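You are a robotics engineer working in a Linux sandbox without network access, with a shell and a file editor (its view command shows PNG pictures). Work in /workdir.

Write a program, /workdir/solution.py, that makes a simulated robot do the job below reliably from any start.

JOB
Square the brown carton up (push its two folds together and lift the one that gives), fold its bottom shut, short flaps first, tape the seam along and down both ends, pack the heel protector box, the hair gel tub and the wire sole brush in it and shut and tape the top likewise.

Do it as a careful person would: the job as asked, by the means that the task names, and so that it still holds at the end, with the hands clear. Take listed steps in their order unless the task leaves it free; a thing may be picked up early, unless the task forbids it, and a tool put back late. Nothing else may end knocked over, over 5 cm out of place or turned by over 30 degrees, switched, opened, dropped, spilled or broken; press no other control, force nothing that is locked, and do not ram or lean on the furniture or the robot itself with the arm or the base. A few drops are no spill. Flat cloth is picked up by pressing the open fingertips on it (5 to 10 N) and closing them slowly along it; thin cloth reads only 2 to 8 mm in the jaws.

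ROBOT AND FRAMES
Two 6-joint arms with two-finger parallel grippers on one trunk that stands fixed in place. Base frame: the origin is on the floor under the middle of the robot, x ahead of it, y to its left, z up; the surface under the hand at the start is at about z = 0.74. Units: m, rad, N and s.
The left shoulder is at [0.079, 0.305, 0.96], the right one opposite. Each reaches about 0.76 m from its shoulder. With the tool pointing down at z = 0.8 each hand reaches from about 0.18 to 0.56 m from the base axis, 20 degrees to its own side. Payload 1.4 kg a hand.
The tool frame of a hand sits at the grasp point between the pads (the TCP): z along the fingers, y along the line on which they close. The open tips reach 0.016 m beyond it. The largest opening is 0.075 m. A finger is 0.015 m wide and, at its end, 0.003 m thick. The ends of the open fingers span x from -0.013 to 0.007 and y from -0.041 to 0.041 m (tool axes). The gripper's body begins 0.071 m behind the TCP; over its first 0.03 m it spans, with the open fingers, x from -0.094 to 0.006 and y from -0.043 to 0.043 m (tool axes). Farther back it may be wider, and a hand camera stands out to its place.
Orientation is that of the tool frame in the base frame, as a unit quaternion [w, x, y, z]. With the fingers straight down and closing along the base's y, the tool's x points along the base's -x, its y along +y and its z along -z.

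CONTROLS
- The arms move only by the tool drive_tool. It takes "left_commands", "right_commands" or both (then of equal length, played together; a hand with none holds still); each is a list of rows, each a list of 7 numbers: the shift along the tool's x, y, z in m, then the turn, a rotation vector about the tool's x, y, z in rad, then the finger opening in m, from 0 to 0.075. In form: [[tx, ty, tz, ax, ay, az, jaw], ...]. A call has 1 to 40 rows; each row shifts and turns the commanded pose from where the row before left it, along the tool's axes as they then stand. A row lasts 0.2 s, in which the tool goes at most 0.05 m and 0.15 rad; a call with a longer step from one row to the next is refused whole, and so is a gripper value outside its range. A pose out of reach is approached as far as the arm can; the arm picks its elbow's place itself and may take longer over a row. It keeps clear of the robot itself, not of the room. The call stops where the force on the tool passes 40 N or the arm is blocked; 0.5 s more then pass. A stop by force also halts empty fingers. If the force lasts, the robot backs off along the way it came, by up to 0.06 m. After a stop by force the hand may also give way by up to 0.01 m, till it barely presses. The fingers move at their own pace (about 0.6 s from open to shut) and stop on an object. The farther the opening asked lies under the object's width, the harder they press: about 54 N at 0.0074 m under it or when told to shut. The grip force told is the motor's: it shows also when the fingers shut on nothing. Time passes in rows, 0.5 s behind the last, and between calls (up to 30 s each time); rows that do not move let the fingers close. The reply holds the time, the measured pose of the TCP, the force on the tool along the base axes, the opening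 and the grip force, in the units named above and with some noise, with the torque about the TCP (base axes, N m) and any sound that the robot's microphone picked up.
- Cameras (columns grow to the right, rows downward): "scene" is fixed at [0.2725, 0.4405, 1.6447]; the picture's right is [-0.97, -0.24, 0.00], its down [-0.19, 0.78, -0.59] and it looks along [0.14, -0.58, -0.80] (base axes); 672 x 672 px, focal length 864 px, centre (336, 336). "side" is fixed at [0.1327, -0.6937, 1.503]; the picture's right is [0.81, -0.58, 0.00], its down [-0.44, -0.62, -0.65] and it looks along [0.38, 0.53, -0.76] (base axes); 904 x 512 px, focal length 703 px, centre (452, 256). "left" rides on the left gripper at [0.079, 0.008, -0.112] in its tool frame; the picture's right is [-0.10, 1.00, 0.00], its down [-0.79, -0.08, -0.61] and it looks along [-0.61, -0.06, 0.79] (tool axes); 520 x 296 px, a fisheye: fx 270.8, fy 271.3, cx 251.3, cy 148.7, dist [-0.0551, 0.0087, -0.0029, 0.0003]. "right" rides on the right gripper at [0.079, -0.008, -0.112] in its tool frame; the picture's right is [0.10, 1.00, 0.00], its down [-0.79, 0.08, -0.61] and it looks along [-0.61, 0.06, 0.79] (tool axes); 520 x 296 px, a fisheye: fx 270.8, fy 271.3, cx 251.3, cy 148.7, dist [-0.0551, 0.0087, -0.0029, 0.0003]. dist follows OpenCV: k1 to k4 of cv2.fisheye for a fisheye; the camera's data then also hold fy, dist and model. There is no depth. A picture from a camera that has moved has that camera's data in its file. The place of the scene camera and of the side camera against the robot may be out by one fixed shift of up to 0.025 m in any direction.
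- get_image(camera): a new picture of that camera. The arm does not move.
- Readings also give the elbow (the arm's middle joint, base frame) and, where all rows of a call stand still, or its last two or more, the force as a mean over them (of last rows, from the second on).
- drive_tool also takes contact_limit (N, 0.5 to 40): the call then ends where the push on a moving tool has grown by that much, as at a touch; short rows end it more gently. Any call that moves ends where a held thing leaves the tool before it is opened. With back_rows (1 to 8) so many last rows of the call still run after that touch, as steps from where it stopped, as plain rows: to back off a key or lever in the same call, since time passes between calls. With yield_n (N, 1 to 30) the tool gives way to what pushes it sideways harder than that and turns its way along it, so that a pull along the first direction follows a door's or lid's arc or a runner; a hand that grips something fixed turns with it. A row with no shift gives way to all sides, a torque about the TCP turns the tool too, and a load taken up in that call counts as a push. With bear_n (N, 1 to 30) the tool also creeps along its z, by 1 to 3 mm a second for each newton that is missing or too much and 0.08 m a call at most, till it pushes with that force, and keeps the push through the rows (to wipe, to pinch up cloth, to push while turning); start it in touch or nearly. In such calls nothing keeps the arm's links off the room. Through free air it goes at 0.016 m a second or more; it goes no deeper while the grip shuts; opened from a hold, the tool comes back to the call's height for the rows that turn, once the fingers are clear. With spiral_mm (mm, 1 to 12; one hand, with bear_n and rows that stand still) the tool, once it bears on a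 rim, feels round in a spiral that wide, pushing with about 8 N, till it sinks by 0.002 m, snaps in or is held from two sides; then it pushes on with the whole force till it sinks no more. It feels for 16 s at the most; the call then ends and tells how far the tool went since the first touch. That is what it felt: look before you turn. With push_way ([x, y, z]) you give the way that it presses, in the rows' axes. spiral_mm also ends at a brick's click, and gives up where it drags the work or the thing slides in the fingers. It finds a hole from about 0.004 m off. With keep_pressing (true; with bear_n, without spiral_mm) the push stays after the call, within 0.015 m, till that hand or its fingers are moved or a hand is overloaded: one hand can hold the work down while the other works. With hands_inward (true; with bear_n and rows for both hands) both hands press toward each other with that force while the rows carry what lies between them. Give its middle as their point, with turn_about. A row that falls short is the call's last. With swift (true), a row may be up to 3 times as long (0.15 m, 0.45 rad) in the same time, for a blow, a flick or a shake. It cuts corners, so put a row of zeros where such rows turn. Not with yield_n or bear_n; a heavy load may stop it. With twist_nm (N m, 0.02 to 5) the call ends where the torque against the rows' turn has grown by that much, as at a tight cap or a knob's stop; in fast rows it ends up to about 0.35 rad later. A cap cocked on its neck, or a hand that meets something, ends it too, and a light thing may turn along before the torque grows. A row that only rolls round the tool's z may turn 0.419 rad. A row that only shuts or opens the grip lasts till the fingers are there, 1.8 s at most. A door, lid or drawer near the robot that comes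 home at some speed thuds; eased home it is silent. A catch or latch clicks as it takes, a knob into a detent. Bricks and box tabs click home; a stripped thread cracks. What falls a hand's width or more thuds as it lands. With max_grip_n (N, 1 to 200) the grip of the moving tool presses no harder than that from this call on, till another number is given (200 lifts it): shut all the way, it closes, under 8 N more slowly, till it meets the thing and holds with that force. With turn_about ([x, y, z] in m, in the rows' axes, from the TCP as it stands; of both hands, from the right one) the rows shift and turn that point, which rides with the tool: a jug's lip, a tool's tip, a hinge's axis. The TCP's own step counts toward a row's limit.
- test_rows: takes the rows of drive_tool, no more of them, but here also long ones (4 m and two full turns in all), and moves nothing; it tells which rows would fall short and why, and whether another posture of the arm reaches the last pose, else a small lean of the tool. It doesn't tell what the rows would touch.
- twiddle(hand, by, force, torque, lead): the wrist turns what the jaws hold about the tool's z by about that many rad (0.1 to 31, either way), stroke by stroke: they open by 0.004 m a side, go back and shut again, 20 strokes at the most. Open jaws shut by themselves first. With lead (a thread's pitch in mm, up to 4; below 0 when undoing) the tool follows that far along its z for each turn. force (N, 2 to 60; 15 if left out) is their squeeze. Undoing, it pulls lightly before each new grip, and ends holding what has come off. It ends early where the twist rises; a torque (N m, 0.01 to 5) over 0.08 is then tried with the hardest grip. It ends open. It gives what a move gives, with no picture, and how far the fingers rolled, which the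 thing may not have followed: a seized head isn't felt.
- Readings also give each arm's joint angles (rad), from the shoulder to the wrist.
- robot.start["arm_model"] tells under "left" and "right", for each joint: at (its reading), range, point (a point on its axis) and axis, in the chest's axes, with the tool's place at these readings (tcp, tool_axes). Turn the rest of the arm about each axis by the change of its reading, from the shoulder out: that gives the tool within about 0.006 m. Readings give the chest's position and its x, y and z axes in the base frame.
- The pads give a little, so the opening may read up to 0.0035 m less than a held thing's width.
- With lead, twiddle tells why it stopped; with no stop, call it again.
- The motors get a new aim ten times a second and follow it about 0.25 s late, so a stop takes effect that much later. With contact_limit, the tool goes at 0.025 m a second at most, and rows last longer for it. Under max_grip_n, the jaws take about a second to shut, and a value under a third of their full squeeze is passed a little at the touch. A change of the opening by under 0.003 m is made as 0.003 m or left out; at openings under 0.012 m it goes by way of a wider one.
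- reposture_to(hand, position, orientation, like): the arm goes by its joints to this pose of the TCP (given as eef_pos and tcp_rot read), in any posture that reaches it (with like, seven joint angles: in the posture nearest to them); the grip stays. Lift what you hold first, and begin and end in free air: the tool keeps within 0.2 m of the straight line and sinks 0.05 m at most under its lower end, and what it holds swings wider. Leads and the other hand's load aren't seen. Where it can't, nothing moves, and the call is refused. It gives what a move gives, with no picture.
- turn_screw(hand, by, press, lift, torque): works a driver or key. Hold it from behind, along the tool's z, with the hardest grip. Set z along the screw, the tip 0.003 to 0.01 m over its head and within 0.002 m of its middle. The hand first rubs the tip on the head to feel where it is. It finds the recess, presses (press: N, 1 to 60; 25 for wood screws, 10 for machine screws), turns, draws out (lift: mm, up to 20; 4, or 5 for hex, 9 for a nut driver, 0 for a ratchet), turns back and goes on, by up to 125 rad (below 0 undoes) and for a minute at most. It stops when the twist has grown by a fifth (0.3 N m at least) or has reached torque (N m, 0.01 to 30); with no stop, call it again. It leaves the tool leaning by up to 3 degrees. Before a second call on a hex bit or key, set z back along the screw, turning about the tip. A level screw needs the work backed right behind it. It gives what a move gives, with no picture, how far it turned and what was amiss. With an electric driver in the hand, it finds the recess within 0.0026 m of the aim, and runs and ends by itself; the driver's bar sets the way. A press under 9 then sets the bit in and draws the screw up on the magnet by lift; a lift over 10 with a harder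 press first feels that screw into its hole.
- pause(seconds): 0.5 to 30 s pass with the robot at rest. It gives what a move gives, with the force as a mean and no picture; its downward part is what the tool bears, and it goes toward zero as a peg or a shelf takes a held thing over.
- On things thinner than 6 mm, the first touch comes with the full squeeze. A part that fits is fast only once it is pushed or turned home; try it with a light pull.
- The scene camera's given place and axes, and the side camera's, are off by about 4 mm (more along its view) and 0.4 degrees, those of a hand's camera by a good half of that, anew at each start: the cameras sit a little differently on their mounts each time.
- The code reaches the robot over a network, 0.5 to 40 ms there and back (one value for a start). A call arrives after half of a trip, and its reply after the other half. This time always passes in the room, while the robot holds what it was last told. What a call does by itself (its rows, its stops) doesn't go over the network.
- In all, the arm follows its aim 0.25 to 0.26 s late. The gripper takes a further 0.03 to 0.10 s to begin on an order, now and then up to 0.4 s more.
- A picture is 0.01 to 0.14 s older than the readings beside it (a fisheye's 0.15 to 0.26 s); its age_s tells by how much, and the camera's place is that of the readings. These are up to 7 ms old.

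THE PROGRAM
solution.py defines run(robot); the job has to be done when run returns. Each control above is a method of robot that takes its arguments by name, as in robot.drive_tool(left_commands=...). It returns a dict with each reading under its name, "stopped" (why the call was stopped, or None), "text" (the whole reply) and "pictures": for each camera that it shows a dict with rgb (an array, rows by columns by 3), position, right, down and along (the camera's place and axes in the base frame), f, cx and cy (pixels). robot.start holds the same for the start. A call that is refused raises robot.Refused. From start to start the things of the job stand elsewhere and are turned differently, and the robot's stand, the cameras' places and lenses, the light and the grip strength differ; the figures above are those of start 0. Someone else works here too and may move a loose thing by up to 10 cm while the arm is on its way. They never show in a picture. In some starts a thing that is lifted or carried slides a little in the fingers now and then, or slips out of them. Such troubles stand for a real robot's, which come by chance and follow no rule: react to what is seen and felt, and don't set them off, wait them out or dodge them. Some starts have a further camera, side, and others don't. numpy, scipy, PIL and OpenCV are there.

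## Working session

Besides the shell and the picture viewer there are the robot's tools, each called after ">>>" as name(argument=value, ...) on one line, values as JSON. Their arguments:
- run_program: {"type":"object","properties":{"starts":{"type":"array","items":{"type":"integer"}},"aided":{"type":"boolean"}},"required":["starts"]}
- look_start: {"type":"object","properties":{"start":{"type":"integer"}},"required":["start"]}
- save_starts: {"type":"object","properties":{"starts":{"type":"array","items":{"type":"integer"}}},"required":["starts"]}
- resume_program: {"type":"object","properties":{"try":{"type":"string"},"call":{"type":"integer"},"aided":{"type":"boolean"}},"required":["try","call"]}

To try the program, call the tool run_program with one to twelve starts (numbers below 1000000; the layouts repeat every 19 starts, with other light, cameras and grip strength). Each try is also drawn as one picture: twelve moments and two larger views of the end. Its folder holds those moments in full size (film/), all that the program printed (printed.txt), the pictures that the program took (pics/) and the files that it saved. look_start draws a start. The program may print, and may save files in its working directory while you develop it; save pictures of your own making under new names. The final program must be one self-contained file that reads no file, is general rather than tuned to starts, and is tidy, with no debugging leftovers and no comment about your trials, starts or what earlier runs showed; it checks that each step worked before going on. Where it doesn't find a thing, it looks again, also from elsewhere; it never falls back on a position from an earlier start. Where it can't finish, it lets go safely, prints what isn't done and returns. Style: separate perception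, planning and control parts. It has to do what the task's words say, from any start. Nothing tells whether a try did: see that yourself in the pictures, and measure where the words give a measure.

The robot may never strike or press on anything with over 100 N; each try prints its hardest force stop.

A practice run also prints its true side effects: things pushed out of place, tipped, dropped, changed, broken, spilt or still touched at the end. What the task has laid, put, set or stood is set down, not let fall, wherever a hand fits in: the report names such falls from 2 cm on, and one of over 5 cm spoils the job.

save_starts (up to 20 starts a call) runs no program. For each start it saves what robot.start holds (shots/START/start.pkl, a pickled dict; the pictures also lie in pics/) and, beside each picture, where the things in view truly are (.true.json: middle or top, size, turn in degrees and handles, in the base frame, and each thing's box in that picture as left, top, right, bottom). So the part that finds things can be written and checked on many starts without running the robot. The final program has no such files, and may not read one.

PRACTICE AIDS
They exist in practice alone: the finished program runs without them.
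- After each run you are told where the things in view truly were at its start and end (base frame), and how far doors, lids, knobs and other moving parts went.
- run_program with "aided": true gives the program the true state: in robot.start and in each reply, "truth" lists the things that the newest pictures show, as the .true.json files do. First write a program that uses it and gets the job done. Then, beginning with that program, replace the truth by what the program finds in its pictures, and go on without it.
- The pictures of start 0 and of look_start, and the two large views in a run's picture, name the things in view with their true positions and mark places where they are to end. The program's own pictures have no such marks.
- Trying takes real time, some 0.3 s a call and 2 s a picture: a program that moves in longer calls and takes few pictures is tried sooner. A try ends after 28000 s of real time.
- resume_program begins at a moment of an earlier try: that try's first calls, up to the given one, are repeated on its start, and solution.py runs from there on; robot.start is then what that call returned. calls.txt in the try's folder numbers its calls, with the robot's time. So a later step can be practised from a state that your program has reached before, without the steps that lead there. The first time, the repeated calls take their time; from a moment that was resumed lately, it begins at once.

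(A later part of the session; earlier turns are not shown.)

```bash
cd /workdir; for s in 64 41 44; do echo == $s; grep -n "did not work\|@t\|EYE" runs/106_start$s/dev.txt | cut -c1-220 | tail -32; tail -12 runs/106_start$s/printed.txt | cut -c1-220; done
```

```text
== 64
1:  EYE@6 C(13 -6 0)1 sk0 (0 0 0 0)[0.75 348]
7:<t76.3 c77> A step did not work: stopped in row 4 (left hand): the force on the tool passed its limit at 40 N (the readings are from after the stop); the commanded pose is now the measured one
8:   @t87.5 square_up>squeeze>_logged>follow 
23:<t270.8 c259>   EYE@275 C(0 -1 1)1 sk0 (15 -1 2 0)[0.61 708]
27:  EYE@352 C(1 -1 1)1 sk1 (-1 7 -1 3)[0.45 671]
29:  EYE@362 C(1 -1 1)1 sk1 (-9 7 -1 2)[0.44 681]
== 41
1:  EYE@6 C(-2 10 0)0 sk0 (0 0 0 0)[0.75 476]
24:  EYE@345 gun(-1 -3 -1)-4[0.53 414]
31:  <snap>  EYE@428 C(-1 -2 4)3 sk0 (0 0 0 0)[0.47 850]
36:  EYE@454 C(-1 -4 2)1 sk0 (0 0 -2 0)[0.52 905]
51:A step did not work: the hair gel tub is not where it was
52:   @t602.6 pack>take 
55:  EYE@637 brush(-6 -2 1)0[0.61 42] box(-6 -3 0)-1[0.46 54] C(-6 -4 1)0 sk0 (-1 -1 0 -1)[0.61 1074]
58:  EYE@656 C(-4 2 1)0 sk0 (-1 -1 0 -1)[0.65 1233]
64:  EYE@699 tub(2 2 -5)0[0.55 2]
77:  EYE@864 C(-1 -2 1)2 sk1 (-2 6 -8 1)[0.43 1141]
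79:  EYE@875 C(0 -2 1)2 sk1 (-11 6 -3 1)[0.42 746] gun(-1 -2 -2)-8[0.50 299]
86:  <snap, rip>  <snap>A step did not work: stopped in row 37 (right hand): the held thing left the tool; the commanded pose is now the measured one
87:   @t946.8 shut>tape>put>travel>move>_logged>follow 
91:A step did not work: the gun is not found
92:   @t1016.6 move_gun>find 
94:<t1029.5 c939> A step did not work: the gun is not found
95:   @t1072.1 move_gun>find 
97:<t1085.1 c1011> A step did not work: the gun is not found
98:   @t1127.4 move_gun>find 
stopped at task 9
== 44
1:  EYE@11 brush(9 27 -5)1[0.52 31]
19:<t208.7 c193>   EYE@217 C(4 1 0)1 sk0 (-1 -1 2 0)[0.60 628]
25:  EYE@341 C(0 -2 0)1 sk0 (-8 4 -5 2)[0.47 1002] gun(2 -2 -2)11[0.57 258]
30:  EYE@372 C(2 -2 0)2 sk1 (0 0 0 0)[0.53 752]
33:  <snap>  EYE@423 C(1 -2 3)4 sk2 (0 0 0 0)[0.41 524]
46:<t532.0 c467> A step did not work: no hand can push the carton on
47:   @t532.0 turn_over>carry>nudge>first_plan no hand can push the carton on
49:<t543.0 c478> A step did not work: no hand can push the carton on
50:   @t543.0 turn_over>carry>nudge>first_plan no hand can push the carton on
52:<t553.7 c489> A step did not work: no hand can push the carton on
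53:   @t553.7 turn_over>carry>nudge>first_plan no hand can push the carton on
55:<t564.4 c500> A step did not work: no hand can push the carton on
56:   @t564.4 turn_over>carry>nudge>first_plan no hand can push the carton on
58:<t575.0 c511> A step did not work: no hand can push the carton on
59:   @t575.0 turn_over>carry>nudge>first_plan no hand can push the carton on
stopped at task 4
```

```bash
cd /workdir && cat src/d1_steps.py src/e0_run.txt
```

```text
# =============================================================================
# The job, step by step
# =============================================================================

# Where both arms can do the work: x, y and yaw.
TIPPING_PLACE, LYING_PLACE = (0.46, -0.22, -70 * DEG), (0.45, -0.27, -100 * DEG)
GAUGES = (0.005, 0.008, 0.003)  # openings of the hand that lifts the fold, as they are tried
TAPE_TINT = 0.25  # tape is at least so much deeper in colour than the card
GUN_PLACE = pose((0.39, -0.655, Gun.level), rot(Z * 24 * DEG))


def first_plan(plans, excuse):
    """The first of some tuples that ends with a path."""
    plan = next((plan for plan in plans if plan[-1]), None)
    if plan is None:
        raise OutOfReach(excuse)
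    return plan


class Job(Hands):
    def __init__(self, rig, eye):
        super().__init__(rig, eye)
        self.surveyed, self.torn, self.squeezes, self.sealed, self.places, self.stowed = False, False, 0, 0, {}, set()

    @property
    def place(self):
        """Where the open end of the carton is worked on."""
        if self.sealed not in self.places:
            self.change_place()
        return self.places[self.sealed][-1]

    def change_place(self):
        tried, blocks = self.places.setdefault(self.sealed, []), self.eye.blocks(but=[good.name for good in GOODS if self.sealed])
        tried.append(shutting_place(self.left, self.right, self.sealed, blocks, tried))
        DBG('place', I(tried[-1] * (1000, 1000, 1 / DEG)))

    def survey(self):
        """Find all things. Each hand looks at the carton first, which shows how its wrist truly stands."""
        eye = self.eye
        self.park()
        eye.look((), ["carton"])
        for arm, name, beside in ((self.left, TUB.name, LOOKOUTS[1]), (self.right, "gun", LOOKOUTS[2])):
            for target, guess in (("carton", LOOKOUTS[0]), (name, beside)):
                self.view(arm, eye.frame(target)[:3, 3] if eye.knows(target) else vec(*guess, TABLE), eye.NAMES)
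        for name in eye.NAMES:
            if name != "board" and not eye.knows(name):
                self.find(name)
        self.surveyed = True

    # ----- squaring the carton up

    def slide(self, place):
        """Drag the flat carton nearer to where it can be squared."""
        rig, blocks = self.rig, self.eye.blocks()
        goal, _ = first_plan(((goal, plan_slide(*rig.arms, self.carton, goal, blocks))
                              for goal in slides_toward(self.carton, place)), "the hands cannot drag the carton on")
        paths = self.reach("carton", lambda: plan_slide(*rig.arms, self.carton, goal, self.eye.blocks()), SHUT, SHUT)
        DBG('slide to', cs(goal))
        rig.follow(part(paths, 1, 3), speed=0.06)
        self.eye.expect(goal)
        rig.follow(part(paths, 3, 6), speed=0.08)
        rig.creep(part(paths, 6, 7), most=8)
        for arm in rig.arms:
            arm.trim = np.zeros(6)
        rig.follow(part(paths, 7), speed=0.08)
        self.inspect(goal, self.right)
        SHOW('slid')

    def squeeze(self, gauge):
        """Push the two folds together, lift the one that gives, and bend the sleeve over till it stays square."""
        left, right, rig = self.left, self.right, self.rig
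        paths = self.reach("carton", lambda: plan_squeeze(left, right, self.carton, self.eye.blocks(), gauge), SHUT, gauge)
        sheet, u = self.carton, self.carton.frame[:3, 0]
        for i in range(1, 11):
            rig.follow(part(paths, i, i + 1), speed=0.06)
        if math.dist(apply(left.pose, TIP), apply(right.pose, TIP)) > math.dist(apply(left.aim, TIP), apply(right.aim, TIP)) + 0.012:
            rig.follow({arm: [arm.pose, path[0]] for arm, path in paths.items()}, speed=0.06)
            self.squeezes += 1
            raise Trouble("no fold gives")
        self.eye.expect(Carton.lying(*sheet.foot, 5 * DEG))
        for i in range(11, 15):
            rig.follow(part(paths, i, i + 1), speed=0.06)
        rig.move(right, paths[right][15])
        rig.move(left, left.aim, shifted(paths[left][0][0], Z * 0.03 - u * 0.06), speed=0.1)
        for stage in paths[right][16:-2]:
            rig.move(right, stage, speed=0.06)
        rig.grip(right, 0.02)  # the fold may have caught between the fingers
        rig.move(right, *paths[right][-2:], speed=0.08)
        self.inspect(self.carton, right)
        SHOW('squared')

    def square_up(self):
        arms, blocks = self.rig.arms, self.eye.blocks()
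        place = squaring_place(*arms, self.carton, blocks)
        if self.carton.flat and (amiss(self.carton.frame, place.frame) > 0.04 or not plan_squeeze(*arms, self.carton, blocks, 0.005)):
            self.slide(place)
        else:
            self.squeeze(GAUGES[self.squeezes % len(GAUGES)])

    # ----- moving the carton

    def carry(self, x, y, yaw):
        """Take the carton by a long flap and stand it at a place or near to that, or else push it to where that can be done."""
        rig, blocks = self.rig, self.eye.blocks()
        if not self.carton.upright:
            self.eye.expect(self.carton.on_near_wall())
        goals = [self.carton.standing(x + ahead, y + aside, yaw + turn * DEG)
                 for turn in (0, -12, 12, -25) for ahead, aside in ((0, 0), (0.03, 0), (0, -0.03))]
        arm, goal = next(((arm, goal) for goal in goals for arm in rig.arms
                          if plan_carry(arm, self.carton, goal.frame, blocks, self.waiting(arm))), (None, None))
        if arm is None:
            return self.nudge(goals[0] if self.carton.upright else Carton.lying(*LYING_PLACE))
        DBG('carry', arm.side, cs(goal), arm.note)
        self.park(rig.other(arm))
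        path = self.reach("carton", lambda: {arm: plan_carry(arm, self.carton, goal.frame, blocks, self.waiting(arm))}, PINCH_JAW)[arm]
        rig.move(arm, *path[1:3], speed=0.06)
        self.pinch(arm)
        rig.move(arm, path[3], speed=0.08, spin=0.4)
        self.eye.expect(goal)
        rig.settle(arm, 1)
        rig.move(arm, *path[4:-2], speed=0.1, spin=0.5)
        rig.settle(arm)
        rig.move(arm, path[-2], speed=0.05)
        rig.grip(arm, 0.03)
        rig.move(arm, path[-1], speed=0.08)
        self.inspect(goal, arm)
        SHOW('carried')

    def nudge(self, goal):
        """Push the carton nearer to where a goal shows it."""
        rig, blocks = self.rig, self.eye.blocks()
        arm, push, _ = first_plan(((arm, push, plan_nudge(arm, self.carton, *push, blocks, self.waiting(arm)))
                                   for push in pushes_toward(self.carton, goal.frame) for arm in rig.arms), "no hand can push the carton on")
        DBG('nudge', arm.side, push, cs(pushed(self.carton, *push)))
        self.park(rig.other(arm))
        path = self.reach("carton", lambda: {arm: plan_nudge(arm, self.carton, *push, blocks, self.waiting(arm))}, SHUT)[arm]
        rig.move(arm, *path[1:], speed=0.05)
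        self.inspect(pushed(self.carton, *push), arm)
        SHOW('nudged')

    def in_place(self, step):
        """Do a step at the open end of the standing carton, or else bring the carton to where that can be done."""
        if not self.carton.upright:
            return self.carry(*self.place)
        self.eye.expect(self.carton.facing(self.place[2]))
        try:
            step()
        except OutOfReach as trouble:
            WHERE(trouble)
            self.let_go()
            if amiss(self.carton.frame, self.carton.standing(*self.place).frame) < 0.012:
                print("The carton has to stand elsewhere:", trouble)
                self.change_place()
            if self.carton.flaps[1].max() < 25 * DEG:
                self.carry(*self.place)
            else:
                self.nudge(self.carton.standing(*self.place))

    def tip_over(self):
        """Lay the carton, which stands with its taped end up, on its far side, or else push it to where that can be done."""
        rig, blocks = self.rig, self.eye.blocks()
        goals = [self.carton.moved(Carton.lying(x, y, yaw * DEG).flipped().frame)
                 for yaw in (-100, -90) for x in (0.44, 0.42) for y in (-0.22, -0.26)]
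        goal = next((goal for goal in goals if plan_clasp(*rig.arms, self.carton, goal.frame, blocks)), None)
        if goal is None:
            return self.nudge(self.carton.standing(*TIPPING_PLACE))
        DBG('clasp', cs(goal), self.left.note, self.right.note)
        paths = self.reach("carton", lambda: plan_clasp(*rig.arms, self.carton, goal.frame, blocks), OPEN, OPEN)
        rig.follow(part(paths, 1, 3), speed=0.08)
        for i in range(3, 13):
            rig.follow(part(paths, i, i + 1), speed=0.06, spin=0.4)
        self.eye.expect(goal)
        rig.follow(part(paths, 13), speed=0.06)
        self.inspect(goal, self.right)
        SHOW('tipped')

    def turn_over(self):
        taped_end_first = self.carton if 1 in self.carton.taped else self.carton.flipped()
        if taped_end_first.frame[2, 2] > 0.7:
            self.eye.expect(taped_end_first.facing(TIPPING_PLACE[2]))
            return self.tip_over()
        self.eye.expect(taped_end_first.flipped())
        if not self.carton.upright:
            self.carry(*self.place)

    # ----- the flaps

    def work_in(self, arm, path, steady):
        """Fold a short flap along a path while the other hand keeps to its stage.

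        Where the flap's corner jams on a long flap the hand eases off, and the sleeve then slips square.
        """
        rig = self.rig
        for before, stage in zip(path, path[1:]):
            way = unit(stage[0][:3, 3] - before[0][:3, 3])
            for _ in range(5):
                stopped = rig.creep({arm: [stage], rig.other(arm): [steady]}, most=13, tries=3, near=0.009)
                if not stopped and arm.lag @ way < 0.013:
                    break
                SHOW('jam')
                arm.trim = np.zeros(6)
                rig.move(arm, shifted(arm.aim, -arm.lag - unit(arm.lag + 1e-6 * Z) * 0.006), speed=0.08)
            else:
                raise Trouble("a short flap jams")

    def brace(self):
        """Bring the sleeve to its place with both hands and leave it square in the right one. Returns the rest of that hand's path."""
        left, right, rig, goal = self.left, self.right, self.rig, self.carton.standing(*self.place)
        paths = self.reach("carton", lambda: plan_roomy_brace(left, right, self.carton, goal.frame, self.eye.blocks()), PINCH_JAW, 0.03)
        rig.follow(part(paths, 1, 3), speed=0.06)
        self.pinch(left, right)
        SHOW('both')
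        rig.follow(part(paths, 3, 4), speed=0.06, spin=0.4)
        rig.creep(part(paths, 4, 5), most=5, near=0.003, tries=2)
        SHOW('sheared')
        rig.creep(part(paths, 5, 6), most=5, near=0.003, tries=2)
        SHOW('square')
        rig.follow(part(paths, 6, 9), speed=0.06, spin=0.4)
        SHOW('turned')
        rig.grip(left, PINCH_JAW)
        left.trim = np.zeros(6)
        rig.move(left, paths[left][9], speed=0.1)
        self.glance(goal.sheared(goal.frame, 3 * DEG).folded({RIGHT: BRACING}))
        SHOW('braced')
        return paths[right][8:]

    def crease_left_flap(self):
        """Bend the left flap so far over that it stays down, while the right hand keeps the sleeve square."""
        left, right, rig = self.left, self.right, self.rig
        brace = self.brace()
        crease = plan_crease(left, self.carton, LEFT, self.eye.blocks(), *(right.claim([stage], 0.004) for stage in brace[:2]))
        self.approach({left: crease}, CREASE_JAW)
        rig.move(left, crease[1], speed=0.1)
        self.work_in(left, crease[1:8], brace[0])
        right.trim = np.zeros(6)
        rig.move(right, brace[1], speed=0.08, spin=0.5)
        rig.creep({left: crease[8:10]}, most=12, near=0.008)
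        rig.grip(left, 0.023)
        SHOW('pinched %.4f' % left.width)
        rig.grip(left, 0.052)
        left.trim = np.zeros(6)
        rig.move(left, crease[10], speed=0.15)
        rig.move(right, brace[2], speed=0.08, spin=0.5)
        rig.grip(right, 0.03)
        rig.move(right, brace[3], speed=0.08)
        self.inspect(self.carton.folded({LEFT: 85 * DEG, RIGHT: 15 * DEG}), left)
        SHOW('creased')

    def take_long_flap(self, side):
        left, rig = self.left, self.rig
        self.park(self.right)
        roll = self.reach("carton", lambda: {left: plan_roll(left, self.carton, side, self.eye.blocks())}, 0.036)[left]
        rig.move(left, roll[1], speed=0.08)
        self.pinch(left)
        rig.move(left, roll[2], spin=0.5)
        return roll

    def roll_long_flap(self, side, roll):
        left, rig = self.left, self.rig
        left.trim = np.zeros(6)
        self.eye.expect(self.carton.folded({side: SPRUNG}))
        rig.move(left, *roll[3:8], roll[7], roll[7], *roll[8:10], speed=0.1, spin=0.5)
        rig.grip(left, 0.016)
        rig.move(left, roll[10], speed=0.08)

    def fold_right_flap(self):
        """Fold the right flap in and keep it down with the near flap."""
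        left, right, rig = self.left, self.right, self.rig
        roll = self.take_long_flap(NEAR)
        self.glance(self.carton.folded({NEAR: 0}))
        tuck = plan_tuck(right, self.carton, self.eye.blocks(), left.claim(), left.claim(roll[3:], 0.016))
        self.approach({right: tuck}, SHUT)
        rig.move(right, tuck[1], speed=0.1)
        self.work_in(right, tuck[1:9], roll[2])
        self.eye.expect(self.carton.folded({RIGHT: 85 * DEG}))
        self.roll_long_flap(NEAR, roll)
        right.trim = np.zeros(6)
        rig.move(right, tuck[-1], speed=0.12)
        self.inspect(self.carton, left)
        SHOW('trapped')

    def fold_long_flap(self, side):
        self.roll_long_flap(side, self.take_long_flap(side))
        self.inspect(self.carton, self.left)
        SHOW('rolled')

    def shut(self):
        """Do what is next at the open end of the standing carton."""
        for name in filter(self.eye.packed, FALLEN):
            self.eye.forget(name)
        if 1 in self.carton.taped and self.tape_is_on() and not self.torn:
            self.sealed += 1
            return
        angles = self.carton.flaps[1] / DEG
        if angles[LEFT] < 70 and angles[NEAR] < 20:
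            self.crease_left_flap()
        elif angles[RIGHT] < 70:
            self.fold_right_flap()
        elif min(angles[NEAR], angles[FAR]) < 29:
            self.fold_long_flap(NEAR if angles[NEAR] < 29 else FAR)
        else:
            self.tape()

    # ----- the tape

    def plan_gun(self, grips, goal=None):
        space = around(self.eye.blocks(but=("gun",)), self.carton, claim=self.waiting(self.right))
        frame = self.eye.frame("gun")
        return plan_transfer(self.right, grips, frame, frame if goal is None else goal, space, OPEN, 15 * np.abs(grips[:, 2, 1]))

    def gun_at(self, place):
        return self.eye.knows("gun") and amiss(self.eye.frame("gun"), place) < 0.04

    def move_gun(self, goal):
        if not self.eye.knows("gun") or self.eye.lost("gun"):
            self.find("gun")
        self.put(self.right, self.take(self.right, Gun, lambda: self.plan_gun(Gun.CARRYING, goal))[3:])

    def clamp(self):
        """Hold both long flaps down with the left hand."""
        left, rig = self.left, self.rig
        path = self.reach("carton", lambda: {left: plan_clamp(left, self.carton, self.eye.blocks())}, OPEN)[left]
        for stage, (_, jaw) in zip(path[1:], CLAMPING[1:]):
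            rig.creep({left: [stage]}, most=22, jaws={left: [OPEN if 1 in self.carton.taped else jaw]}, near=0.004, tries=2, strain=LIGHT_STRAIN)
        firmly = (path[-1][0], -Z * 4)
        rig.move(left, firmly, firmly, firmly, path[-1], strain=LIGHT_STRAIN)
        self.glance(self.carton.folded(dict.fromkeys(range(4), 90 * DEG)))
        SHOW('clamp')
        if not self.carton.shut:
            raise Trouble("the long flaps are not held down")

    def draw_gun(self, moments):
        """Lead the roller through some moments, and correct the hold by where the last of them was felt."""
        right, load = self.right, self.bear(self.right)
        right.point = apply(load.hold, Gun.ROLLER)
        for stage in plan_taping(self.carton, load.hold, moments):
            self.rig.creep({right: [stage]}, most=10, tries=2, speed=0.05)
        if right.push.any():
            way = unit(right.push)
            short = way * (way @ (apply(right.aim, right.point) - apply(right.pose, right.point)))
            DBG('felt', I(short, 1000))
            load.hold = inverse(right.pose) @ shifted(right.pose @ load.hold, short)

    def cut_tape(self):
        """Tip the gun till its blade is heard to cut."""
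        right, load = self.right, self.bear(self.right)
        right.point = apply(load.hold, Gun.ROLLER)
        for stage in plan_taping(self.carton, load.hold, CUTTING):
            if self.rig.sounds[-1:] != ["snap"]:
                self.rig.creep({right: [stage]}, tries=1, speed=0.05)
        if self.rig.sounds[-1:] != ["snap"]:
            raise Trouble("the tape is not cut")

    def tape(self):
        """Run the gun up one end, along the seam and down the other end. The left hand holds the carton at both ends."""
        left, right, rig = self.left, self.right, self.rig
        if not self.eye.knows("gun") or self.eye.lost("gun") or not self.plan_gun(Gun.TAPING):
            return self.move_gun(GUN_PLACE)
        if not can_tape(right, self.carton, inverse(Gun.TAPING[0])) or not plan_clamp(left, self.carton, self.eye.blocks()):
            raise OutOfReach("the carton cannot be taped where it stands")
        self.take(right, Gun, lambda: self.plan_gun(Gun.TAPING))
        self.clamp()
        self.approach({right: plan_taping(self.carton, self.bear(right).hold, STICKING)}, None)
        self.bear(right, look=True)
        self.torn = True
        self.draw_gun(STICKING)
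        rig.sounds = []
        self.draw_gun(UP_AND_ON)
        left.trim, u = np.zeros(6), self.carton.frame[:3, 0]
        rig.move(left, shifted(left.pose, Z * 0.03 - u * 0.03), shifted(left.pose, Z * 0.06 - u * 0.1), speed=0.1)
        self.park(left)
        self.draw_gun(ALONG)
        self.glance(self.carton.with_tape())
        self.draw_gun(OVER)
        claim = right.claim(plan_taping(self.carton, self.loads[right].hold, OVER[-1:] + DOWN + CUTTING[:-1]), Gun.girth)
        steady = self.approach({left: plan_steady(left, self.carton, self.eye.blocks(), claim)}, SHUT)[left]
        rig.creep({left: steady[1:]}, tries=2)
        self.draw_gun(DOWN[:-1])
        self.torn = "snap" in rig.sounds
        self.draw_gun(DOWN[-1:])
        self.cut_tape()
        right.trim = left.trim = np.zeros(6)
        rig.move(right, shifted(right.aim, -u * 0.03), speed=0.06)
        rig.move(left, steady[0], speed=0.1)
        self.park(left)
        self.put(right)
        SHOW('taped')

    def tape_is_on(self):
        """Whether the tape is seen to lie along the seam and down both ends."""
        self.inspect(self.carton, self.right)
        tints = [self.eye.tint(frame) for frame in self.carton.way_of_tape()]
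        if any(tint < TAPE_TINT for tint in tints[:3] if tint is not None):
            DBG('tints', tints)
            self.inspect(self.carton.without_tape(), self.left)
            return False
        for leg, arm in zip((-2, -1), self.rig.arms):
            frame = self.carton.way_of_tape()[leg]
            if (tints[leg] or 0) < TAPE_TINT:
                self.view(arm, frame[:3, 3], wall=frame[:3, 2])
                tints[leg] = self.eye.tint(self.carton.way_of_tape()[leg])
        DBG('tints', [t and round(float(t), 2) for t in tints])
        return all(tint >= TAPE_TINT for tint in tints if tint is not None)

    # ----- the goods

    def packed(self, name):
        return self.eye.packed(name) and (name in self.stowed or self.eye.seen(name))

    def plan_fetch(self, good):
        space = around(self.eye.blocks(but=(good.name, "board")), self.carton, claim=self.waiting(self.right), floors=[self.eye.board])
        return plan_fetch(self.right, good, self.eye.frame(good.name), space)

    def relay(self, good):
        """Put a good down where the right hand can take it as it has to."""
        eye = self.eye

        def plan(giver):
            return plan_relay(giver, self.right, good, eye.frame(good.name), eye.board, eye.blocks(but=(good.name, "board")), self.carton)

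        arm, _ = first_plan(((arm, plan(arm)) for arm in self.rig.arms), "no hand can take the " + good.name)
        self.put(arm, self.take(arm, good, partial(plan, arm))[3:])
        DBG('relayed', good.name, I(eye.frame(good.name)[:3, 3], 1000))

    def find_good(self, name):
        """Look for a good on the table and, if it is nowhere there, for a glimpse of it in the carton."""
        try:
            self.find(name)
        except Trouble:
            self.view(self.right, self.carton.frame[:3, 3])
            if not self.eye.glimpse(name):
                raise
            self.stowed.add(name)

    def stow(self, good):
        """Lower the good in the right hand to its slot in the carton, till it is borne."""
        right, rig = self.right, self.rig
        stow = self.reach("carton", lambda: {right: plan_stow(right, self.carton, good)}, None)[right]
        self.bear(right, look=True)
        rig.creep({right: stow[1:4]}, most=6, tries=2, near=0.003)
        for stage in stow[4:]:
            rig.move(right, stage, speed=0.05)
            if right.lag[2] < -0.007 or "leant" in rig.reply["text"]:
                rig.move(right, shifted(right.aim, -Z * min(0, right.lag[2] + 0.002)))
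                break
        DBG('release', I(apply(inverse(self.carton.frame), apply(right.pose, TIP)), 1000), I(right.lag, 1000))
        self.release(right, right.width + 0.014)
        self.stowed.add(good.name)
        rig.move(right, *stow[3::-1], speed=0.08)
        right.trim = np.zeros(6)

    def pack(self, name):
        if not self.eye.knows(name) or self.eye.lost(name) or self.eye.packed(name):
            return self.find_good(name)
        good = self.eye.kind(name)
        if not plan_stow(self.right, self.carton, good):
            raise OutOfReach("the hand does not get into the carton")
        if not self.plan_fetch(good):
            return self.relay(good)
        self.take(self.right, good, lambda: self.plan_fetch(good))
        self.stow(good)
        self.inspect(self.carton, self.right)
        GOOD(good)

    # ----- the whole

    def tasks(self):
        """Each part of the job: its words, the test of whether it is done, the step that brings it on, and how often at most."""
        yield "finding the things", lambda: self.surveyed, self.survey, 2
        yield "laying the tape gun ready", partial(self.gun_at, GUN_PLACE), partial(self.move_gun, GUN_PLACE), 4
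        yield "squaring the carton up", lambda: abs(self.carton.skew) < 25 * DEG, self.square_up, 12
        yield "shutting and taping the bottom", lambda: self.sealed == 1, partial(self.in_place, self.shut), 16
        yield "turning the carton over", lambda: -1 in self.carton.taped and self.carton.frame[2, 2] > 0.7, self.turn_over, 12
        for good in GOODS:
            yield "packing the " + good.name, partial(self.packed, good.name), partial(self.in_place, partial(self.pack, good.name)), 10
        yield "shutting and taping the top", lambda: self.sealed == 2, partial(self.in_place, self.shut), 16
        yield "putting the tape gun back", lambda: self.gun_at(self.homes["gun"]), lambda: self.move_gun(self.homes["gun"]), 3

    def do(self):
        """Work through the job and leave the hands clear. Returns the words of the parts that are not done."""
        left_over = list(self.tasks())
        del left_over[:SKIP()]
        while left_over and self.achieve(*left_over[0][1:]):
            print("Done:", left_over.pop(0)[0])
            PASSED()
        try:
            self.let_go()
        except Trouble as trouble:
            print("The hands could not be parked:", trouble)
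        return [task[0] for task in left_over]


def run(robot):
    try:
        left_over = Job(rig := Rig(robot), Eye(rig)).do()
    except robot.Refused as refusal:
        left_over = ["the rest of the job, for the robot refused a call: %s" % refusal]
    print("Not done: " + "; ".join(left_over) if left_over else "The job is done.")
```

```bash
cd /workdir && cat src/d0_hands.py; tail -22 runs/106_start64/dev.txt | cut -c1-400; cat runs/106_start64/printed.txt | tail -20; tail -5 runs/106_start64/calls.txt | cut -c1-300; ls runs/106_start64
```

```text
# =============================================================================
# Control: what all steps are made of
# =============================================================================

# Each hand waits clear of the other one's work, with its camera toward the carton.
PARKS = {"left": pose((0.33, 0.3, 1.04), hand(-0.9, 0.6)), "right": pose((0.28, -0.55, 0.99), hand(0.35, 0.75))}
LOOKOUTS = vec((0.42, -0.2), (0.44, 0.14), (0.44, -0.55), (0.6, -0.6), (0.33, -0.65), (0.58, -0.1), (0.58, 0.2), (0.33, 0.2), (0.45, 0.42))


def part(paths, first, last=None):
    return {arm: path[first:last] for arm, path in paths.items()}


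class Load:
    """A thing in a hand: its frame in the hand's, and the stages by which it was taken."""

    def __init__(self, kind, hold, path):
        self.kind, self.hold, self.path = kind, hold, path


class Hands:
    """Both arms, guided by the eye."""

    def __init__(self, rig, eye):
        self.rig, self.eye = rig, eye
        self.left, self.right = rig.arms
        self.loads, self.homes = {}, {}  # what each hand holds, and where each thing was first taken from

    @property
    def carton(self):
        return self.eye.carton

    def solids(self):
        return [TABLE_TOP, *TRUNK, *self.eye.blocks(), *(self.carton.blocks() if self.carton else ())]

    def waiting(self, arm):
        """The claim of the other arm while it waits."""
        other = self.rig.other(arm)
        return other.claim([(PARKS[other.side], NO_FORCE)], OPEN)

    # ----- looking

    def park(self, *arms):
        for arm in arms or self.rig.arms:
            if gap(arm.aim, PARKS[arm.side])[0] > 0.015:
                self.rig.travel(arm, PARKS[arm.side], self.solids(), OPEN)

    def view(self, arm, target, sought=(), wall=None):
        """Look at a point with that hand's camera from close by, once the other hand is out of the way."""
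        other = self.rig.other(arm)
        self.park(other)
        path = plan_lookout(arm, target, self.solids(), other.claim(), wall)
        self.rig.travel(arm, path[0][0] if path else PARKS[arm.side], self.solids(), OPEN)
        self.eye.look(sought=sought)

    def find(self, name, arm=None):
        """Look for a thing where it should be, and then from elsewhere."""
        eye, spots = self.eye, [vec(*spot, TABLE) for spot in LOOKOUTS]
        first = eye.whereabouts(name)
        if first is not None:
            spots = [first] + sorted(spots, key=lambda spot: math.dist(spot, first))
        for spot in spots:
            self.view(arm or (self.left if spot[1] > -0.05 else self.right), spot, [name])
            if eye.seen(name):
                return
            if eye.lost(name) and name != "carton":
                eye.forget(name)
            arm = None
        raise Trouble("the %s is not found" % name)

    def inspect(self, expected, arm):
        """See what a step has made of the carton."""
        self.eye.expect(expected)
        self.find("carton", arm)

    def glance(self, expected):
        """Look at the carton with the hands where they are."""
        self.eye.expect(expected)
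        self.eye.look()

    # ----- getting to a thing

    def approach(self, paths, *jaws):
        """Bring the hands to the first stages of their paths."""
        if not paths or not all(paths.values()):
            raise OutOfReach("the hands cannot get there")
        for (arm, path), jaw in reversed(list(zip(paths.items(), jaws))):
            self.rig.travel(arm, path[0][0], self.solids(), jaw)
        for arm in paths:
            self.rig.settle(arm)
        return paths

    def reach(self, name, plan, *jaws):
        """Approach the paths that plan() gives, look from there, and plan again if the thing is not where it was."""
        for _ in range(4):
            before, paths = self.eye.frame(name), self.approach(plan(), *jaws)
            self.eye.look([arm.side for arm in paths])
            if self.eye.lost(name):
                break
            moved = amiss(before, self.eye.frame(name))
            if moved < 0.015:
                return paths if moved < 0.004 else self.approach(plan(), *jaws)
        raise Trouble("the %s is not where it was" % name)

    def pinch(self, *arms):
        """Shut the fingers on flaps."""
        self.rig.follow({}, dict.fromkeys(arms, SHUT), max_grip_n=FULL_GRIP)
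        if not all(0.0012 < arm.width < 0.006 for arm in arms):
            raise Trouble("the fingers missed a flap")

    # ----- taking and leaving

    def take(self, arm, kind, plan):
        """Grip a thing and lift it by the first three stages of the path that plan() gives; returns all of that path."""
        rig = self.rig
        self.park(rig.other(arm))
        path = self.reach(kind.name, lambda: {arm: plan()}, kind.jaw)[arm]
        if self.eye.kind(kind.name) is not kind:
            raise Trouble("the %s lies in another way" % kind.name)
        rig.move(arm, path[1], speed=0.08)
        before = self.eye.frame(kind.name)
        self.eye.look([arm.side])
        if math.dist(before[:3, 3], self.eye.whereabouts(kind.name)) > 0.012:
            raise Trouble("the %s is not where it was" % kind.name)
        rig.settle(arm)
        rig.grip(arm, SHUT, max_grip_n=kind.squeeze)
        DBG('took', kind.name, arm.width)
        if abs(arm.width - kind.girth) > 0.008 + 0.005 * kind.fallen:
            raise Trouble("the fingers missed the " + kind.name)
        self.homes.setdefault(kind.name, self.eye.frame(kind.name))
        self.loads[arm] = Load(kind, inverse(arm.pose) @ self.eye.forget(kind.name), path[:3])
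        self.bear(arm)
        rig.move(arm, path[2], speed=0.08)
        self.bear(arm)
        return path

    def bear(self, arm, look=False):
        """Make sure that a hand still has its load, if need be see how that sits, and return it."""
        load = self.loads[arm]
        hold = self.eye.see_held(load.kind, arm, load.hold) if look else None
        if arm.width < load.kind.girth / 2:
            raise Trouble("the %s has slipped out" % load.kind.name)
        if look: DBG('held', None if hold is None else (I((inverse(load.hold) @ hold)[:3, 3], 1000), I(rotvec((inverse(load.hold) @ hold)[:3, :3]) / DEG)))
        load.hold = load.hold if hold is None else hold
        arm.carry(placed(load.hold, load.kind.balls), load.kind.weight, apply(load.hold, load.kind.heavy_at))
        return load

    def release(self, arm, jaw):
        """Open the fingers and note where the load is left."""
        load = self.loads.pop(arm)
        arm.carry()
        self.eye.set_down(load.kind, arm.pose @ load.hold)
        self.rig.grip(arm, jaw)

    def put(self, arm, path=None):
        """Set the load down by the stages of taking it somewhere, or else where it came from."""
        rig, load = self.rig, self.bear(arm)
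        back, there, lifted = path or load.path
        rig.travel(arm, lifted[0], self.solids(), speed=0.18)
        self.bear(arm)
        rig.settle(arm)
        rig.move(arm, there, speed=0.06)
        arm.carry()
        rig.move(arm, (there[0], -Z * 2), speed=0.06)
        rig.move(arm, there)
        self.release(arm, load.kind.jaw)
        rig.move(arm, back, speed=0.1)
        self.eye.look([arm.side])

    def withdraw(self, arm):
        """Ease off and draw a hand out of what it was doing."""
        arm.relax()
        self.rig.move(arm, arm.pose, speed=0.1)
        if arm not in self.loads and arm.jaw < arm.width - 0.001:
            self.rig.grip(arm, arm.width + 0.016)
        path = plan_withdrawal(arm, Obstacles(self.solids(), self.rig.other(arm).claim()))
        if path:
            self.rig.move(arm, *path, speed=0.08)

    def let_go(self):
        """Put down what the hands hold and park them."""
        self.rig.rest(1.0)
        for arm, load in list(self.loads.items()):
            if arm.width < load.kind.girth / 2:
                self.eye.drop(self.loads.pop(arm).kind.name, arm.pose[:3, 3])
                arm.carry()
        for arm in self.rig.arms:
            if gap(arm.pose, PARKS[arm.side])[0] > 0.03:
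                self.withdraw(arm)
        for arm in list(self.loads):
            self.park(self.rig.other(arm))
            self.put(arm)
        self.park()

    def achieve(self, done, step, tries):
        """Repeat a step till it is seen to have worked; after a mishap, let go and find the carton first."""
        upset = False
        for tried in range(tries + 1):
            try:
                if upset:
                    self.let_go()
                    if self.carton:
                        self.inspect(self.carton, self.right)
                    SHOW('again')
                    MARK()
                if done():
                    return True
                upset = False
                if tried < tries:
                    step()
                    MARK()
            except Trouble as trouble:
                print("A step did not work:", trouble)
                WHERE(trouble)
                upset = True
        return False
place (440 -210 -56)
carry left c(440 -210 854) yaw-56 z(0 0 100) sk6 +(-0 -1 1 1) -(-2 -1 -0 -1) (0.38, 0.0252, 0.0269)
[carried] c(437 -207 854) yaw-56 z(0 0 -100) sk-14 +(0 2 1 0)
<t173.4 c168> [both] c(439 -209 856) yaw-56 z(1 -2 -100) sk-14 +(0 1 1 0)
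[sheared] c(439 -207 858) yaw-55 z(3 -3 -100) sk7 +(0 1 1 0)
[square] c(435 -207 855) yaw-55 z(-1 -1 -100) sk0 +(0 1 1 1)
[turned] c(434 -208 855) yaw-56 z(1 0 -100) sk0 +(0 1 1 1)
[braced] c(434 -209 854) yaw-57 z(0 0 -100) sk0 +(0 1 1 1)
[pinched 0.0243] c(438 -203 856) yaw-54 z(1 -1 -100) sk3 +(0 1 1 0)
[creased] c(430 -211 854) yaw-52 z(0 0 -100) sk-3 +(0 1 1 0)
<t230.9 c221> [trapped] c(425 -208 854) yaw-53 z(0 0 -100) sk-2 +(0 0 1 0)
<t270.8 c259>   EYE@275 C(0 -1 1)1 sk0 (15 -1 2 0)[0.61 708]
[rolled] c(424 -216 854) yaw-54 z(0 0 -100) sk0 +(0 1 1 0)
<t293.1 c278> [rolled] c(428 -219 854) yaw-54 z(0 0 -100) sk-1 +(0 0 1 1)
<t316.9 c298> took gun 0.0219
  EYE@352 C(1 -1 1)1 sk1 (-1 7 -1 3)[0.45 671]
[clamp] c(426 -222 854) yaw-54 z(0 0 -100) sk0 +(0 1 1 0)
  EYE@362 C(1 -1 1)1 sk1 (-9 7 -1 2)[0.44 681]
held ('(-3 2 -5)', '(-1 3 -1)')
felt (1 -1 -0)
felt (-0 -0 6)
felt (0 0 -1)
371 394.9 s drive_tool
372 395.8 s drive_tool
373 396.5 s drive_tool
374 397.9 s drive_tool
375 398.8 s drive_tool
calls.txt
dev.txt
film
film.png
log.pkl
pics
printed.txt
sights.pkl
solution.py
```

```bash
cd /workdir && cat src/c_control.py
```

```text
# =============================================================================
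# Control
# =============================================================================

ROW_TIME, MAX_ROWS = 0.2, 40
STIFFNESS = vec(80, 80, 80, 10, 10, 10)  # N m per rad, from the shoulder to the wrist
LEVERS = vec(0.5, 0.5, 0.35, 0.25, 0.19, 0.06)  # about how far the fingertips are from each joint's axis
FINGERTIP = vec(0, 0, 0.016)
NO_FORCE = np.zeros(3)
# An arm that ends a call much farther from its command counts as blocked: in a firm push, and in a light one.
MAX_STRAIN, LIGHT_STRAIN = 0.114, 0.085


class Trouble(Exception):
    """A step that did not work."""


class OutOfReach(Trouble):
    """A step that cannot be done where the thing now is."""


class Arm:
    """One arm: its model, its last reading, its true pose by that, the pose aimed at and the pose that it was told for it."""

    def __init__(self, side, reading, model):
        self.side = side
        self.flaws = Flaws(Kinematics(model[side], np.array(reading["chest position"])))
        self.body = Body(self.flaws.nominal)
        self.kin = self.body.kin = self.flaws.kin
        self.carry()
        self.read(reading)
        self.aim, self.told, self.adrift = self.pose, self.reading, False
        self.push = NO_FORCE  # the force that the working point of the tool is to exert
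        self.trim = np.zeros(6)  # what is added to the joints against friction and unforeseen loads
        self.jaw = OPEN if self.width > OPEN - 0.003 else self.width

    def read(self, reading):
        w, x, y, z = reading[self.side + "_tcp_rot"]
        self.reading = pose(reading[self.side + "_eef_pos"], Rotation.from_quat([x, y, z, w]).as_matrix())
        self.force = np.array(reading.get(self.side + "_mean force", reading[self.side + "_ft_force"]))
        self.moment = np.array(reading[self.side + "_moment"])
        self.width = reading[self.side + "_grip_width"]
        self.q = np.array(reading[self.side + "_joint angles"])[[0, 1, 3, 4, 5, 6]]
        self.stance = self.q, self.kin.burden(self.q, self.weight_at, self.weight)
        self.pose = self.flaws.true(self.reading, *self.stance)

    def calibrate(self, flaws):
        """Take a better guess at the arm's flaws; the arm itself stays where it is."""
        before, self.flaws, self.kin, self.body.kin = self.pose, flaws, flaws.kin, flaws.kin
        self.pose = flaws.true(self.reading, *self.stance)
        self.aim = self.pose @ inverse(before) @ self.aim

    def carry(self, cargo=np.zeros((0, 4)), weight=0.0, weight_at=np.zeros(3)):
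        """Note what the hand holds: its balls, its weight and where that acts."""
        self.cargo, self.weight, self.weight_at, self.point = cargo, weight, weight_at, FINGERTIP

    def relax(self):
        """Aim at where the hand is."""
        self.aim, self.push, self.trim = self.pose, NO_FORCE, np.zeros(6)

    @property
    def lag(self):
        """From where the working point is to where it is aimed, leaving out the way in which it pushes."""
        lag = apply(self.aim, self.point) - apply(self.pose, self.point)
        return lag - self.push * (self.push @ lag) / max(self.push @ self.push, 1e-9)

    def give(self, T, push):
        """The posture at a pose, and how far its soft joints give way under the load and the push."""
        q = self.kin.joints(T)
        torque = sum((force[..., None, :] @ self.kin.jacobian(q, apply(T, point))[..., :3, :])[..., 0, :]
                     for point, force in ((self.point, push), (self.weight_at, Z * self.weight)))
        return q, torque / STIFFNESS

    def loaded(self, T, push, strain=MAX_STRAIN):
        """The pose to tell so that the soft arm stands at T while it bears its load and pushes."""
        q, give = self.give(T, push)
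        behind = (T if gap(T, self.pose)[0] < 0.04 else self.aim)[:3, 3] - self.pose[:3, 3]
        motors = q - self.flaws.sag * self.kin.burden(q, self.weight_at, self.weight)
        shares = np.arange(25, -1, -1)[:, None] / 25
        told = self.flaws.nominal.forward(motors + shares * (give + self.trim)) @ inverse(self.kin.forward(q)) @ T
        bearable = np.linalg.norm(told[:, :3, 3] - told[-1, :3, 3] + behind, axis=1) < strain
        return told[bearable.argmax() if bearable.any() else -1]

    def retrim(self, most, gain=0.8):
        """Make up for what the arm trails behind its aim, with about so many newtons at most."""
        limit = most * LEVERS / STIFFNESS
        wanted = shifted(self.aim, apply(self.pose, self.point) + self.lag - apply(self.aim, self.point))
        self.trim = np.clip(self.trim + gain * (self.kin.joints(wanted) - self.kin.joints(self.pose)), -limit, limit)

    def margin(self, T, push=NO_FORCE):
        """How far (rad) the arm stays from its limits at a pose, and at the pose that it is told for that."""
        q, give = self.give(T, push)
        return np.minimum(self.kin.margin(T), self.kin.slack(q + give))

    def held(self, jaw=None):
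        """The balls that ride on the tool: its cargo, then the hand."""
        return np.vstack([self.cargo, self.body.hand(max(self.jaw, self.width) if jaw is None else jaw)])

    def claim(self, path=None, jaw=None):
        """The room that the arm takes from the other one along a path: truly, and as the robot reckons it."""
        held, stances = self.held(jaw), [self.give(*stage) for stage in path or [(self.aim, self.push)]]
        return np.hstack([(self.body.balls(q, held), self.body.reckoned(q + give, held)) for q, give in stances])


class Rig:
    """The robot, driven by tool poses in the base frame. A stage is a pose, or a pose and a push."""

    def __init__(self, robot, model=None):
        self.robot = robot
        self.left, self.right = self.arms = [Arm(s, robot.start, model or robot.start["arm_model"]) for s in SIDES]
        self.reply, self.sounds = robot.start, []

    def note(self, reply):
        """Take in a reply: its readings and the sounds that it tells of."""
        self.reply = reply
        self.sounds += re.findall(r"\w+", " ".join(re.findall(r"heard:(.*)", reply["text"])))
        for arm in self.arms:
            arm.read(reply)
        return reply

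    def follow(self, paths, jaws=None, speed=0.15, spin=0.6, strain=MAX_STRAIN, **options):
        """Lead the arms through their lists of stages, in step. Returns why it stopped just short of the end, or None."""
        jaws, paths = jaws or {}, dict(paths)
        for a in self.arms:
            if a.adrift:
                self._take_over(a)
                paths.setdefault(a, [(a.aim, a.push)])
        arms = [a for a in self.arms if a in paths or a in jaws]
        steps = {a: [(a.aim, a.push, a.told)] for a in arms}
        stages = max([len(p) for p in paths.values()] + [1])
        for i in range(stages):
            goals, most = {}, strain if i == stages - 1 else MAX_STRAIN
            for a in arms:
                stage = paths[a][min(i, len(paths[a]) - 1)] if a in paths else (a.aim, a.push)
                aim, push = stage if isinstance(stage, tuple) else (stage, NO_FORCE)
                goals[a] = (aim, push, a.loaded(aim, push, most) if a in paths else a.told)
            gaps = [gap(steps[a][-1][2], goals[a][2]) for a in arms]
            count = max(1, *(math.ceil(max(d / speed, r / spin) / ROW_TIME - 1e-6) for d, r in gaps))
            for a in arms:
                start, goal = steps[a][-1], goals[a]
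                steps[a] += [(blend(start[0], goal[0], s), (1 - s) * start[1] + s * goal[1], blend(start[2], goal[2], s))
                             for s in np.arange(1, count + 1) / count]
        for a in arms:
            a.jaw = float(np.clip(jaws.get(a, a.jaw), SHUT, OPEN))
        for first in range(0, len(steps[arms[0]]) - 1, MAX_ROWS):
            parts = {a: steps[a][first:first + MAX_ROWS + 1] for a in arms}
            rows = {a.side + "_commands": [self._row(A[2], B[2], a.jaw) for A, B in zip(p, p[1:])]
                    for a, p in parts.items()}
            reply = self.note(self.robot.drive_tool(**rows, **options))
            stopped = reply["stopped"] or ("out of reach" if "out of reach" in reply["text"] else None)
            for a in arms:
                a.aim, a.push, a.told = steps[a][-1] if stopped else parts[a][-1]
            if stopped:
                for a in self.arms if reply["stopped"] else arms:
                    a.trim, a.adrift = a.trim / 2, True
                if "force" in stopped or max(gap(a.pose, a.aim)[0] for a in arms) > 0.035:
                    for a in self.arms:
                        a.relax()
                    raise Trouble(stopped)
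                return stopped
        return None

    def _take_over(self, arm):
        """After a stop the robot's command for the arm is not known; give it a new one where the arm stands."""
        x, y, z, w = Rotation.from_matrix(arm.reading[:3, :3]).as_quat()
        arm.told, arm.adrift = arm.reading, False
        try:
            self.note(self.robot.reposture_to(hand=arm.side, position=arm.told[:3, 3].tolist(), orientation=[w, x, y, z],
                                              like=np.insert(arm.q, 2, 0.0).tolist()))
        except self.robot.Refused as refusal:
            print("The %s arm keeps the command that it was stopped with: %s" % (arm.side, refusal))

    @staticmethod
    def _row(A, B, jaw):
        step = inverse(A) @ B
        return [float(v) for v in (*step[:3, 3], *rotvec(step[:3, :3]), jaw)]

    def move(self, arm, *path, jaw=None, **options):
        return self.follow({arm: list(path)}, {} if jaw is None else {arm: jaw}, **options)

    def other(self, arm):
        return self.right if arm is self.left else self.left

    def travel(self, arm, goal, blocks, jaw=None, speed=0.24):
        """Take an arm through free air to a pose, round the blocks and the other arm."""
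        arm.trim = np.zeros(6)
        held = arm.held(None if jaw is None else max(jaw, arm.width))
        ends, claim = arm.kin.joints(np.array([arm.aim, goal])), self.other(arm).claim()
        route = (find_route(arm.body, held, Obstacles([*blocks, background(arm.body.balls(ends, held))], claim), *ends)
                 or find_route(arm.body, held, Obstacles(blocks, claim), *ends))
        if route is None:
            raise Trouble("the %s arm has no free way" % arm.side)
        path = []
        for a, b in zip(route, route[1:]):
            count = max(1, math.ceil(np.abs(b - a).max() / 0.02))
            path += [arm.kin.forward(a + (b - a) * k / count) for k in range(1, count + 1)]
        rows = [arm.aim]
        for T, ahead in zip(path, path[1:]):
            far, turn = gap(rows[-1], ahead)
            if max(far / speed, turn / 0.7) > 0.9 * ROW_TIME:
                rows.append(T)
        self.move(arm, *rows[1:], goal, jaw=jaw, speed=speed, spin=0.7)

    def creep(self, paths, most=10.0, jaws=None, near=0.005, tries=3, speed=0.06, **options):
        """Lead the arms through their stages, catching up at each, so that they keep to the way against resistance."""
        for i in range(max(len(p) for p in paths.values())):
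            lags = dict.fromkeys(paths, np.inf)
            for _ in range(tries):
                stopped = self.follow({a: [p[min(i, len(p) - 1)]] for a, p in paths.items()},
                                      {a: j[i] for a, j in (jaws or {}).items()}, speed=speed, **options)
                if stopped:
                    return stopped
                for a in paths:
                    stuck = np.linalg.norm(a.lag) > max(0.7 * lags[a], 0.01)
                    a.retrim(most, 2.0 if stuck else 0.8)
                    lags[a] = np.linalg.norm(a.lag)
                if max(lags.values()) < near:
                    break
        return None

    def settle(self, arm, rounds=2):
        """Take out what the soft arm trails behind its aim in free air."""
        for _ in range(rounds):
            if max(np.multiply(gap(arm.pose, arm.aim), (1, 0.1))) < 0.002:
                break
            arm.retrim(8.0)
            self.move(arm, arm.aim)

    def grip(self, arm, jaw, **options):
        return self.follow({}, {arm: jaw}, **options)

    def rest(self, seconds=0.5):
        self.note(self.robot.pause(seconds=seconds))
```

```bash
cd /workdir && ls -la runs/106_start64 runs/106_start56; cat runs/106_start64/printed.txt; free -m; dmesg 2>/dev/null | tail -5; sed -n 1,246p src/dbg.py | grep -n "def \|class " | head -50; df -h /workdir | tail -1; du -sh runs
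```

```text
runs/106_start56:
total 130660
drwxr-xr-x   4 agent agent      4096 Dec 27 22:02 .
drwxr-xr-x 137 agent agent      4096 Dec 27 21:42 ..
-rw-r--r--   1 agent agent     19110 Jan  1  1970 calls.txt
-rw-r--r--   1 agent agent      4616 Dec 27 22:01 dev.txt
drwxr-xr-x   2 agent agent      4096 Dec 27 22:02 film
-rw-r--r--   1 agent agent   1160452 Jan  1  1970 film.png
-rw-r--r--   1 agent agent   2522818 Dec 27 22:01 log.pkl
drwxr-xr-x   2 agent agent     20480 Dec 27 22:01 pics
-rw-r--r--   1 agent agent         8 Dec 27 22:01 printed.txt
-rw-r--r--   1 agent agent 129860873 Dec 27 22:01 sights.pkl
-rw-r--r--   1 agent agent    164125 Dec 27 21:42 solution.py

runs/106_start64:
total 55324
drwxr-xr-x   4 agent agent     4096 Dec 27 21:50 .
drwxr-xr-x 137 agent agent     4096 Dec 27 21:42 ..
-rw-r--r--   1 agent agent     8088 Jan  1  1970 calls.txt
-rw-r--r--   1 agent agent     1844 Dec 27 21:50 dev.txt
drwxr-xr-x   2 agent agent     4096 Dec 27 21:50 film
-rw-r--r--   1 agent agent  1194657 Jan  1  1970 film.png
-rw-r--r--   1 agent agent  1128723 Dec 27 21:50 log.pkl
drwxr-xr-x   2 agent agent    12288 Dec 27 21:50 pics
-rw-r--r--   1 agent agent        0 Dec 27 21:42 printed.txt
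-rw-r--r--   1 agent agent 54111781 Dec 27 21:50 sights.pkl
-rw-r--r--   1 agent agent   164125 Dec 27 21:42 solution.py
               total        used        free      shared  buff/cache   available
Mem:            3984         359        3304          13         557        3624
Swap:              0           0           0
9:def print(*a,**k):
13:class _P(pickle.Pickler):
14:    def persistent_id(s,o): return o.__name__ if isinstance(o,type) and globals().get(o.__name__) is o and o.__module__==__name__ else None
15:    def reducer_override(s,o):
18:class _U(pickle.Unpickler):
19:    def persistent_load(s,n): return globals()[n]
20:def pdump(o,f):
22:def pload(f):
24:def _key(r):
26:def mark(rig,tag=''):
31:class Counter:
32:    def __init__(s,r): s._r=r; s.n=0; s.start=r.start; s.Refused=r.Refused; s.truths={}
33:    def __getattr__(s,k):
35:        def g(**kw):
41:def get_rig(robot):
55:def tip_pose(p,R):
57:def flat_frame(th):
60:def things(reply):
65:def tr(rig, names=None):
79:def I(v,k=1): return '('+' '.join(f'{x*k:.0f}' for x in v)+')'
80:def st(rig, tag, arms=None, names=None):
88:def snap(rig, tag, *cams):
99:def _logged(self,*a,**k):
111:def load_log(d):
118:def true_carton(th,nan=False):
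137:def box_str(th):
140:def true_blocks(th, carton=True, skip=()):
147:def see(rig,cams=('scene','side')):
155:def why(arm,stages,jaw,k=3):
165:def named_like(c,R):
168:def true_sheet(th):
170:def cs(c): return f"c{I(c.frame[:3,3],1000)} yaw{yaw_of(c.frame)/DEG:.0f} z{I(c.frame[:3,2],100)} sk{c.skew/DEG:.0f} +{I(c.flaps[1]/DEG)} -{I(c.flaps[-1]/DEG)}"
173:def true_frame(th,name):
176:def carton_error(c,th):
181:def errors(eye,th,every=False):
196:class DevEye(Eye):
198:    def __init__(s,rig):
201:    def save(s): MEM['eye']={k:v for k,v in s.__dict__.items() if k not in ('rig','fit')}
202:    def digest(s,views,sought=(),held=None):
216:def DBG(*a): print(*a)
217:def MARK():
220:def SKIP(): return MEM.get('k',0)
221:def PASSED():
224:def WHERE(e):
229:def SHOW(tag):
234:def get_job(robot):
238:def ROLLER():
241:def GOOD(g):
245:def DBG2(*a):
/dev/vda        252G  9.5G   72G  12% /
7.5G	runs
```

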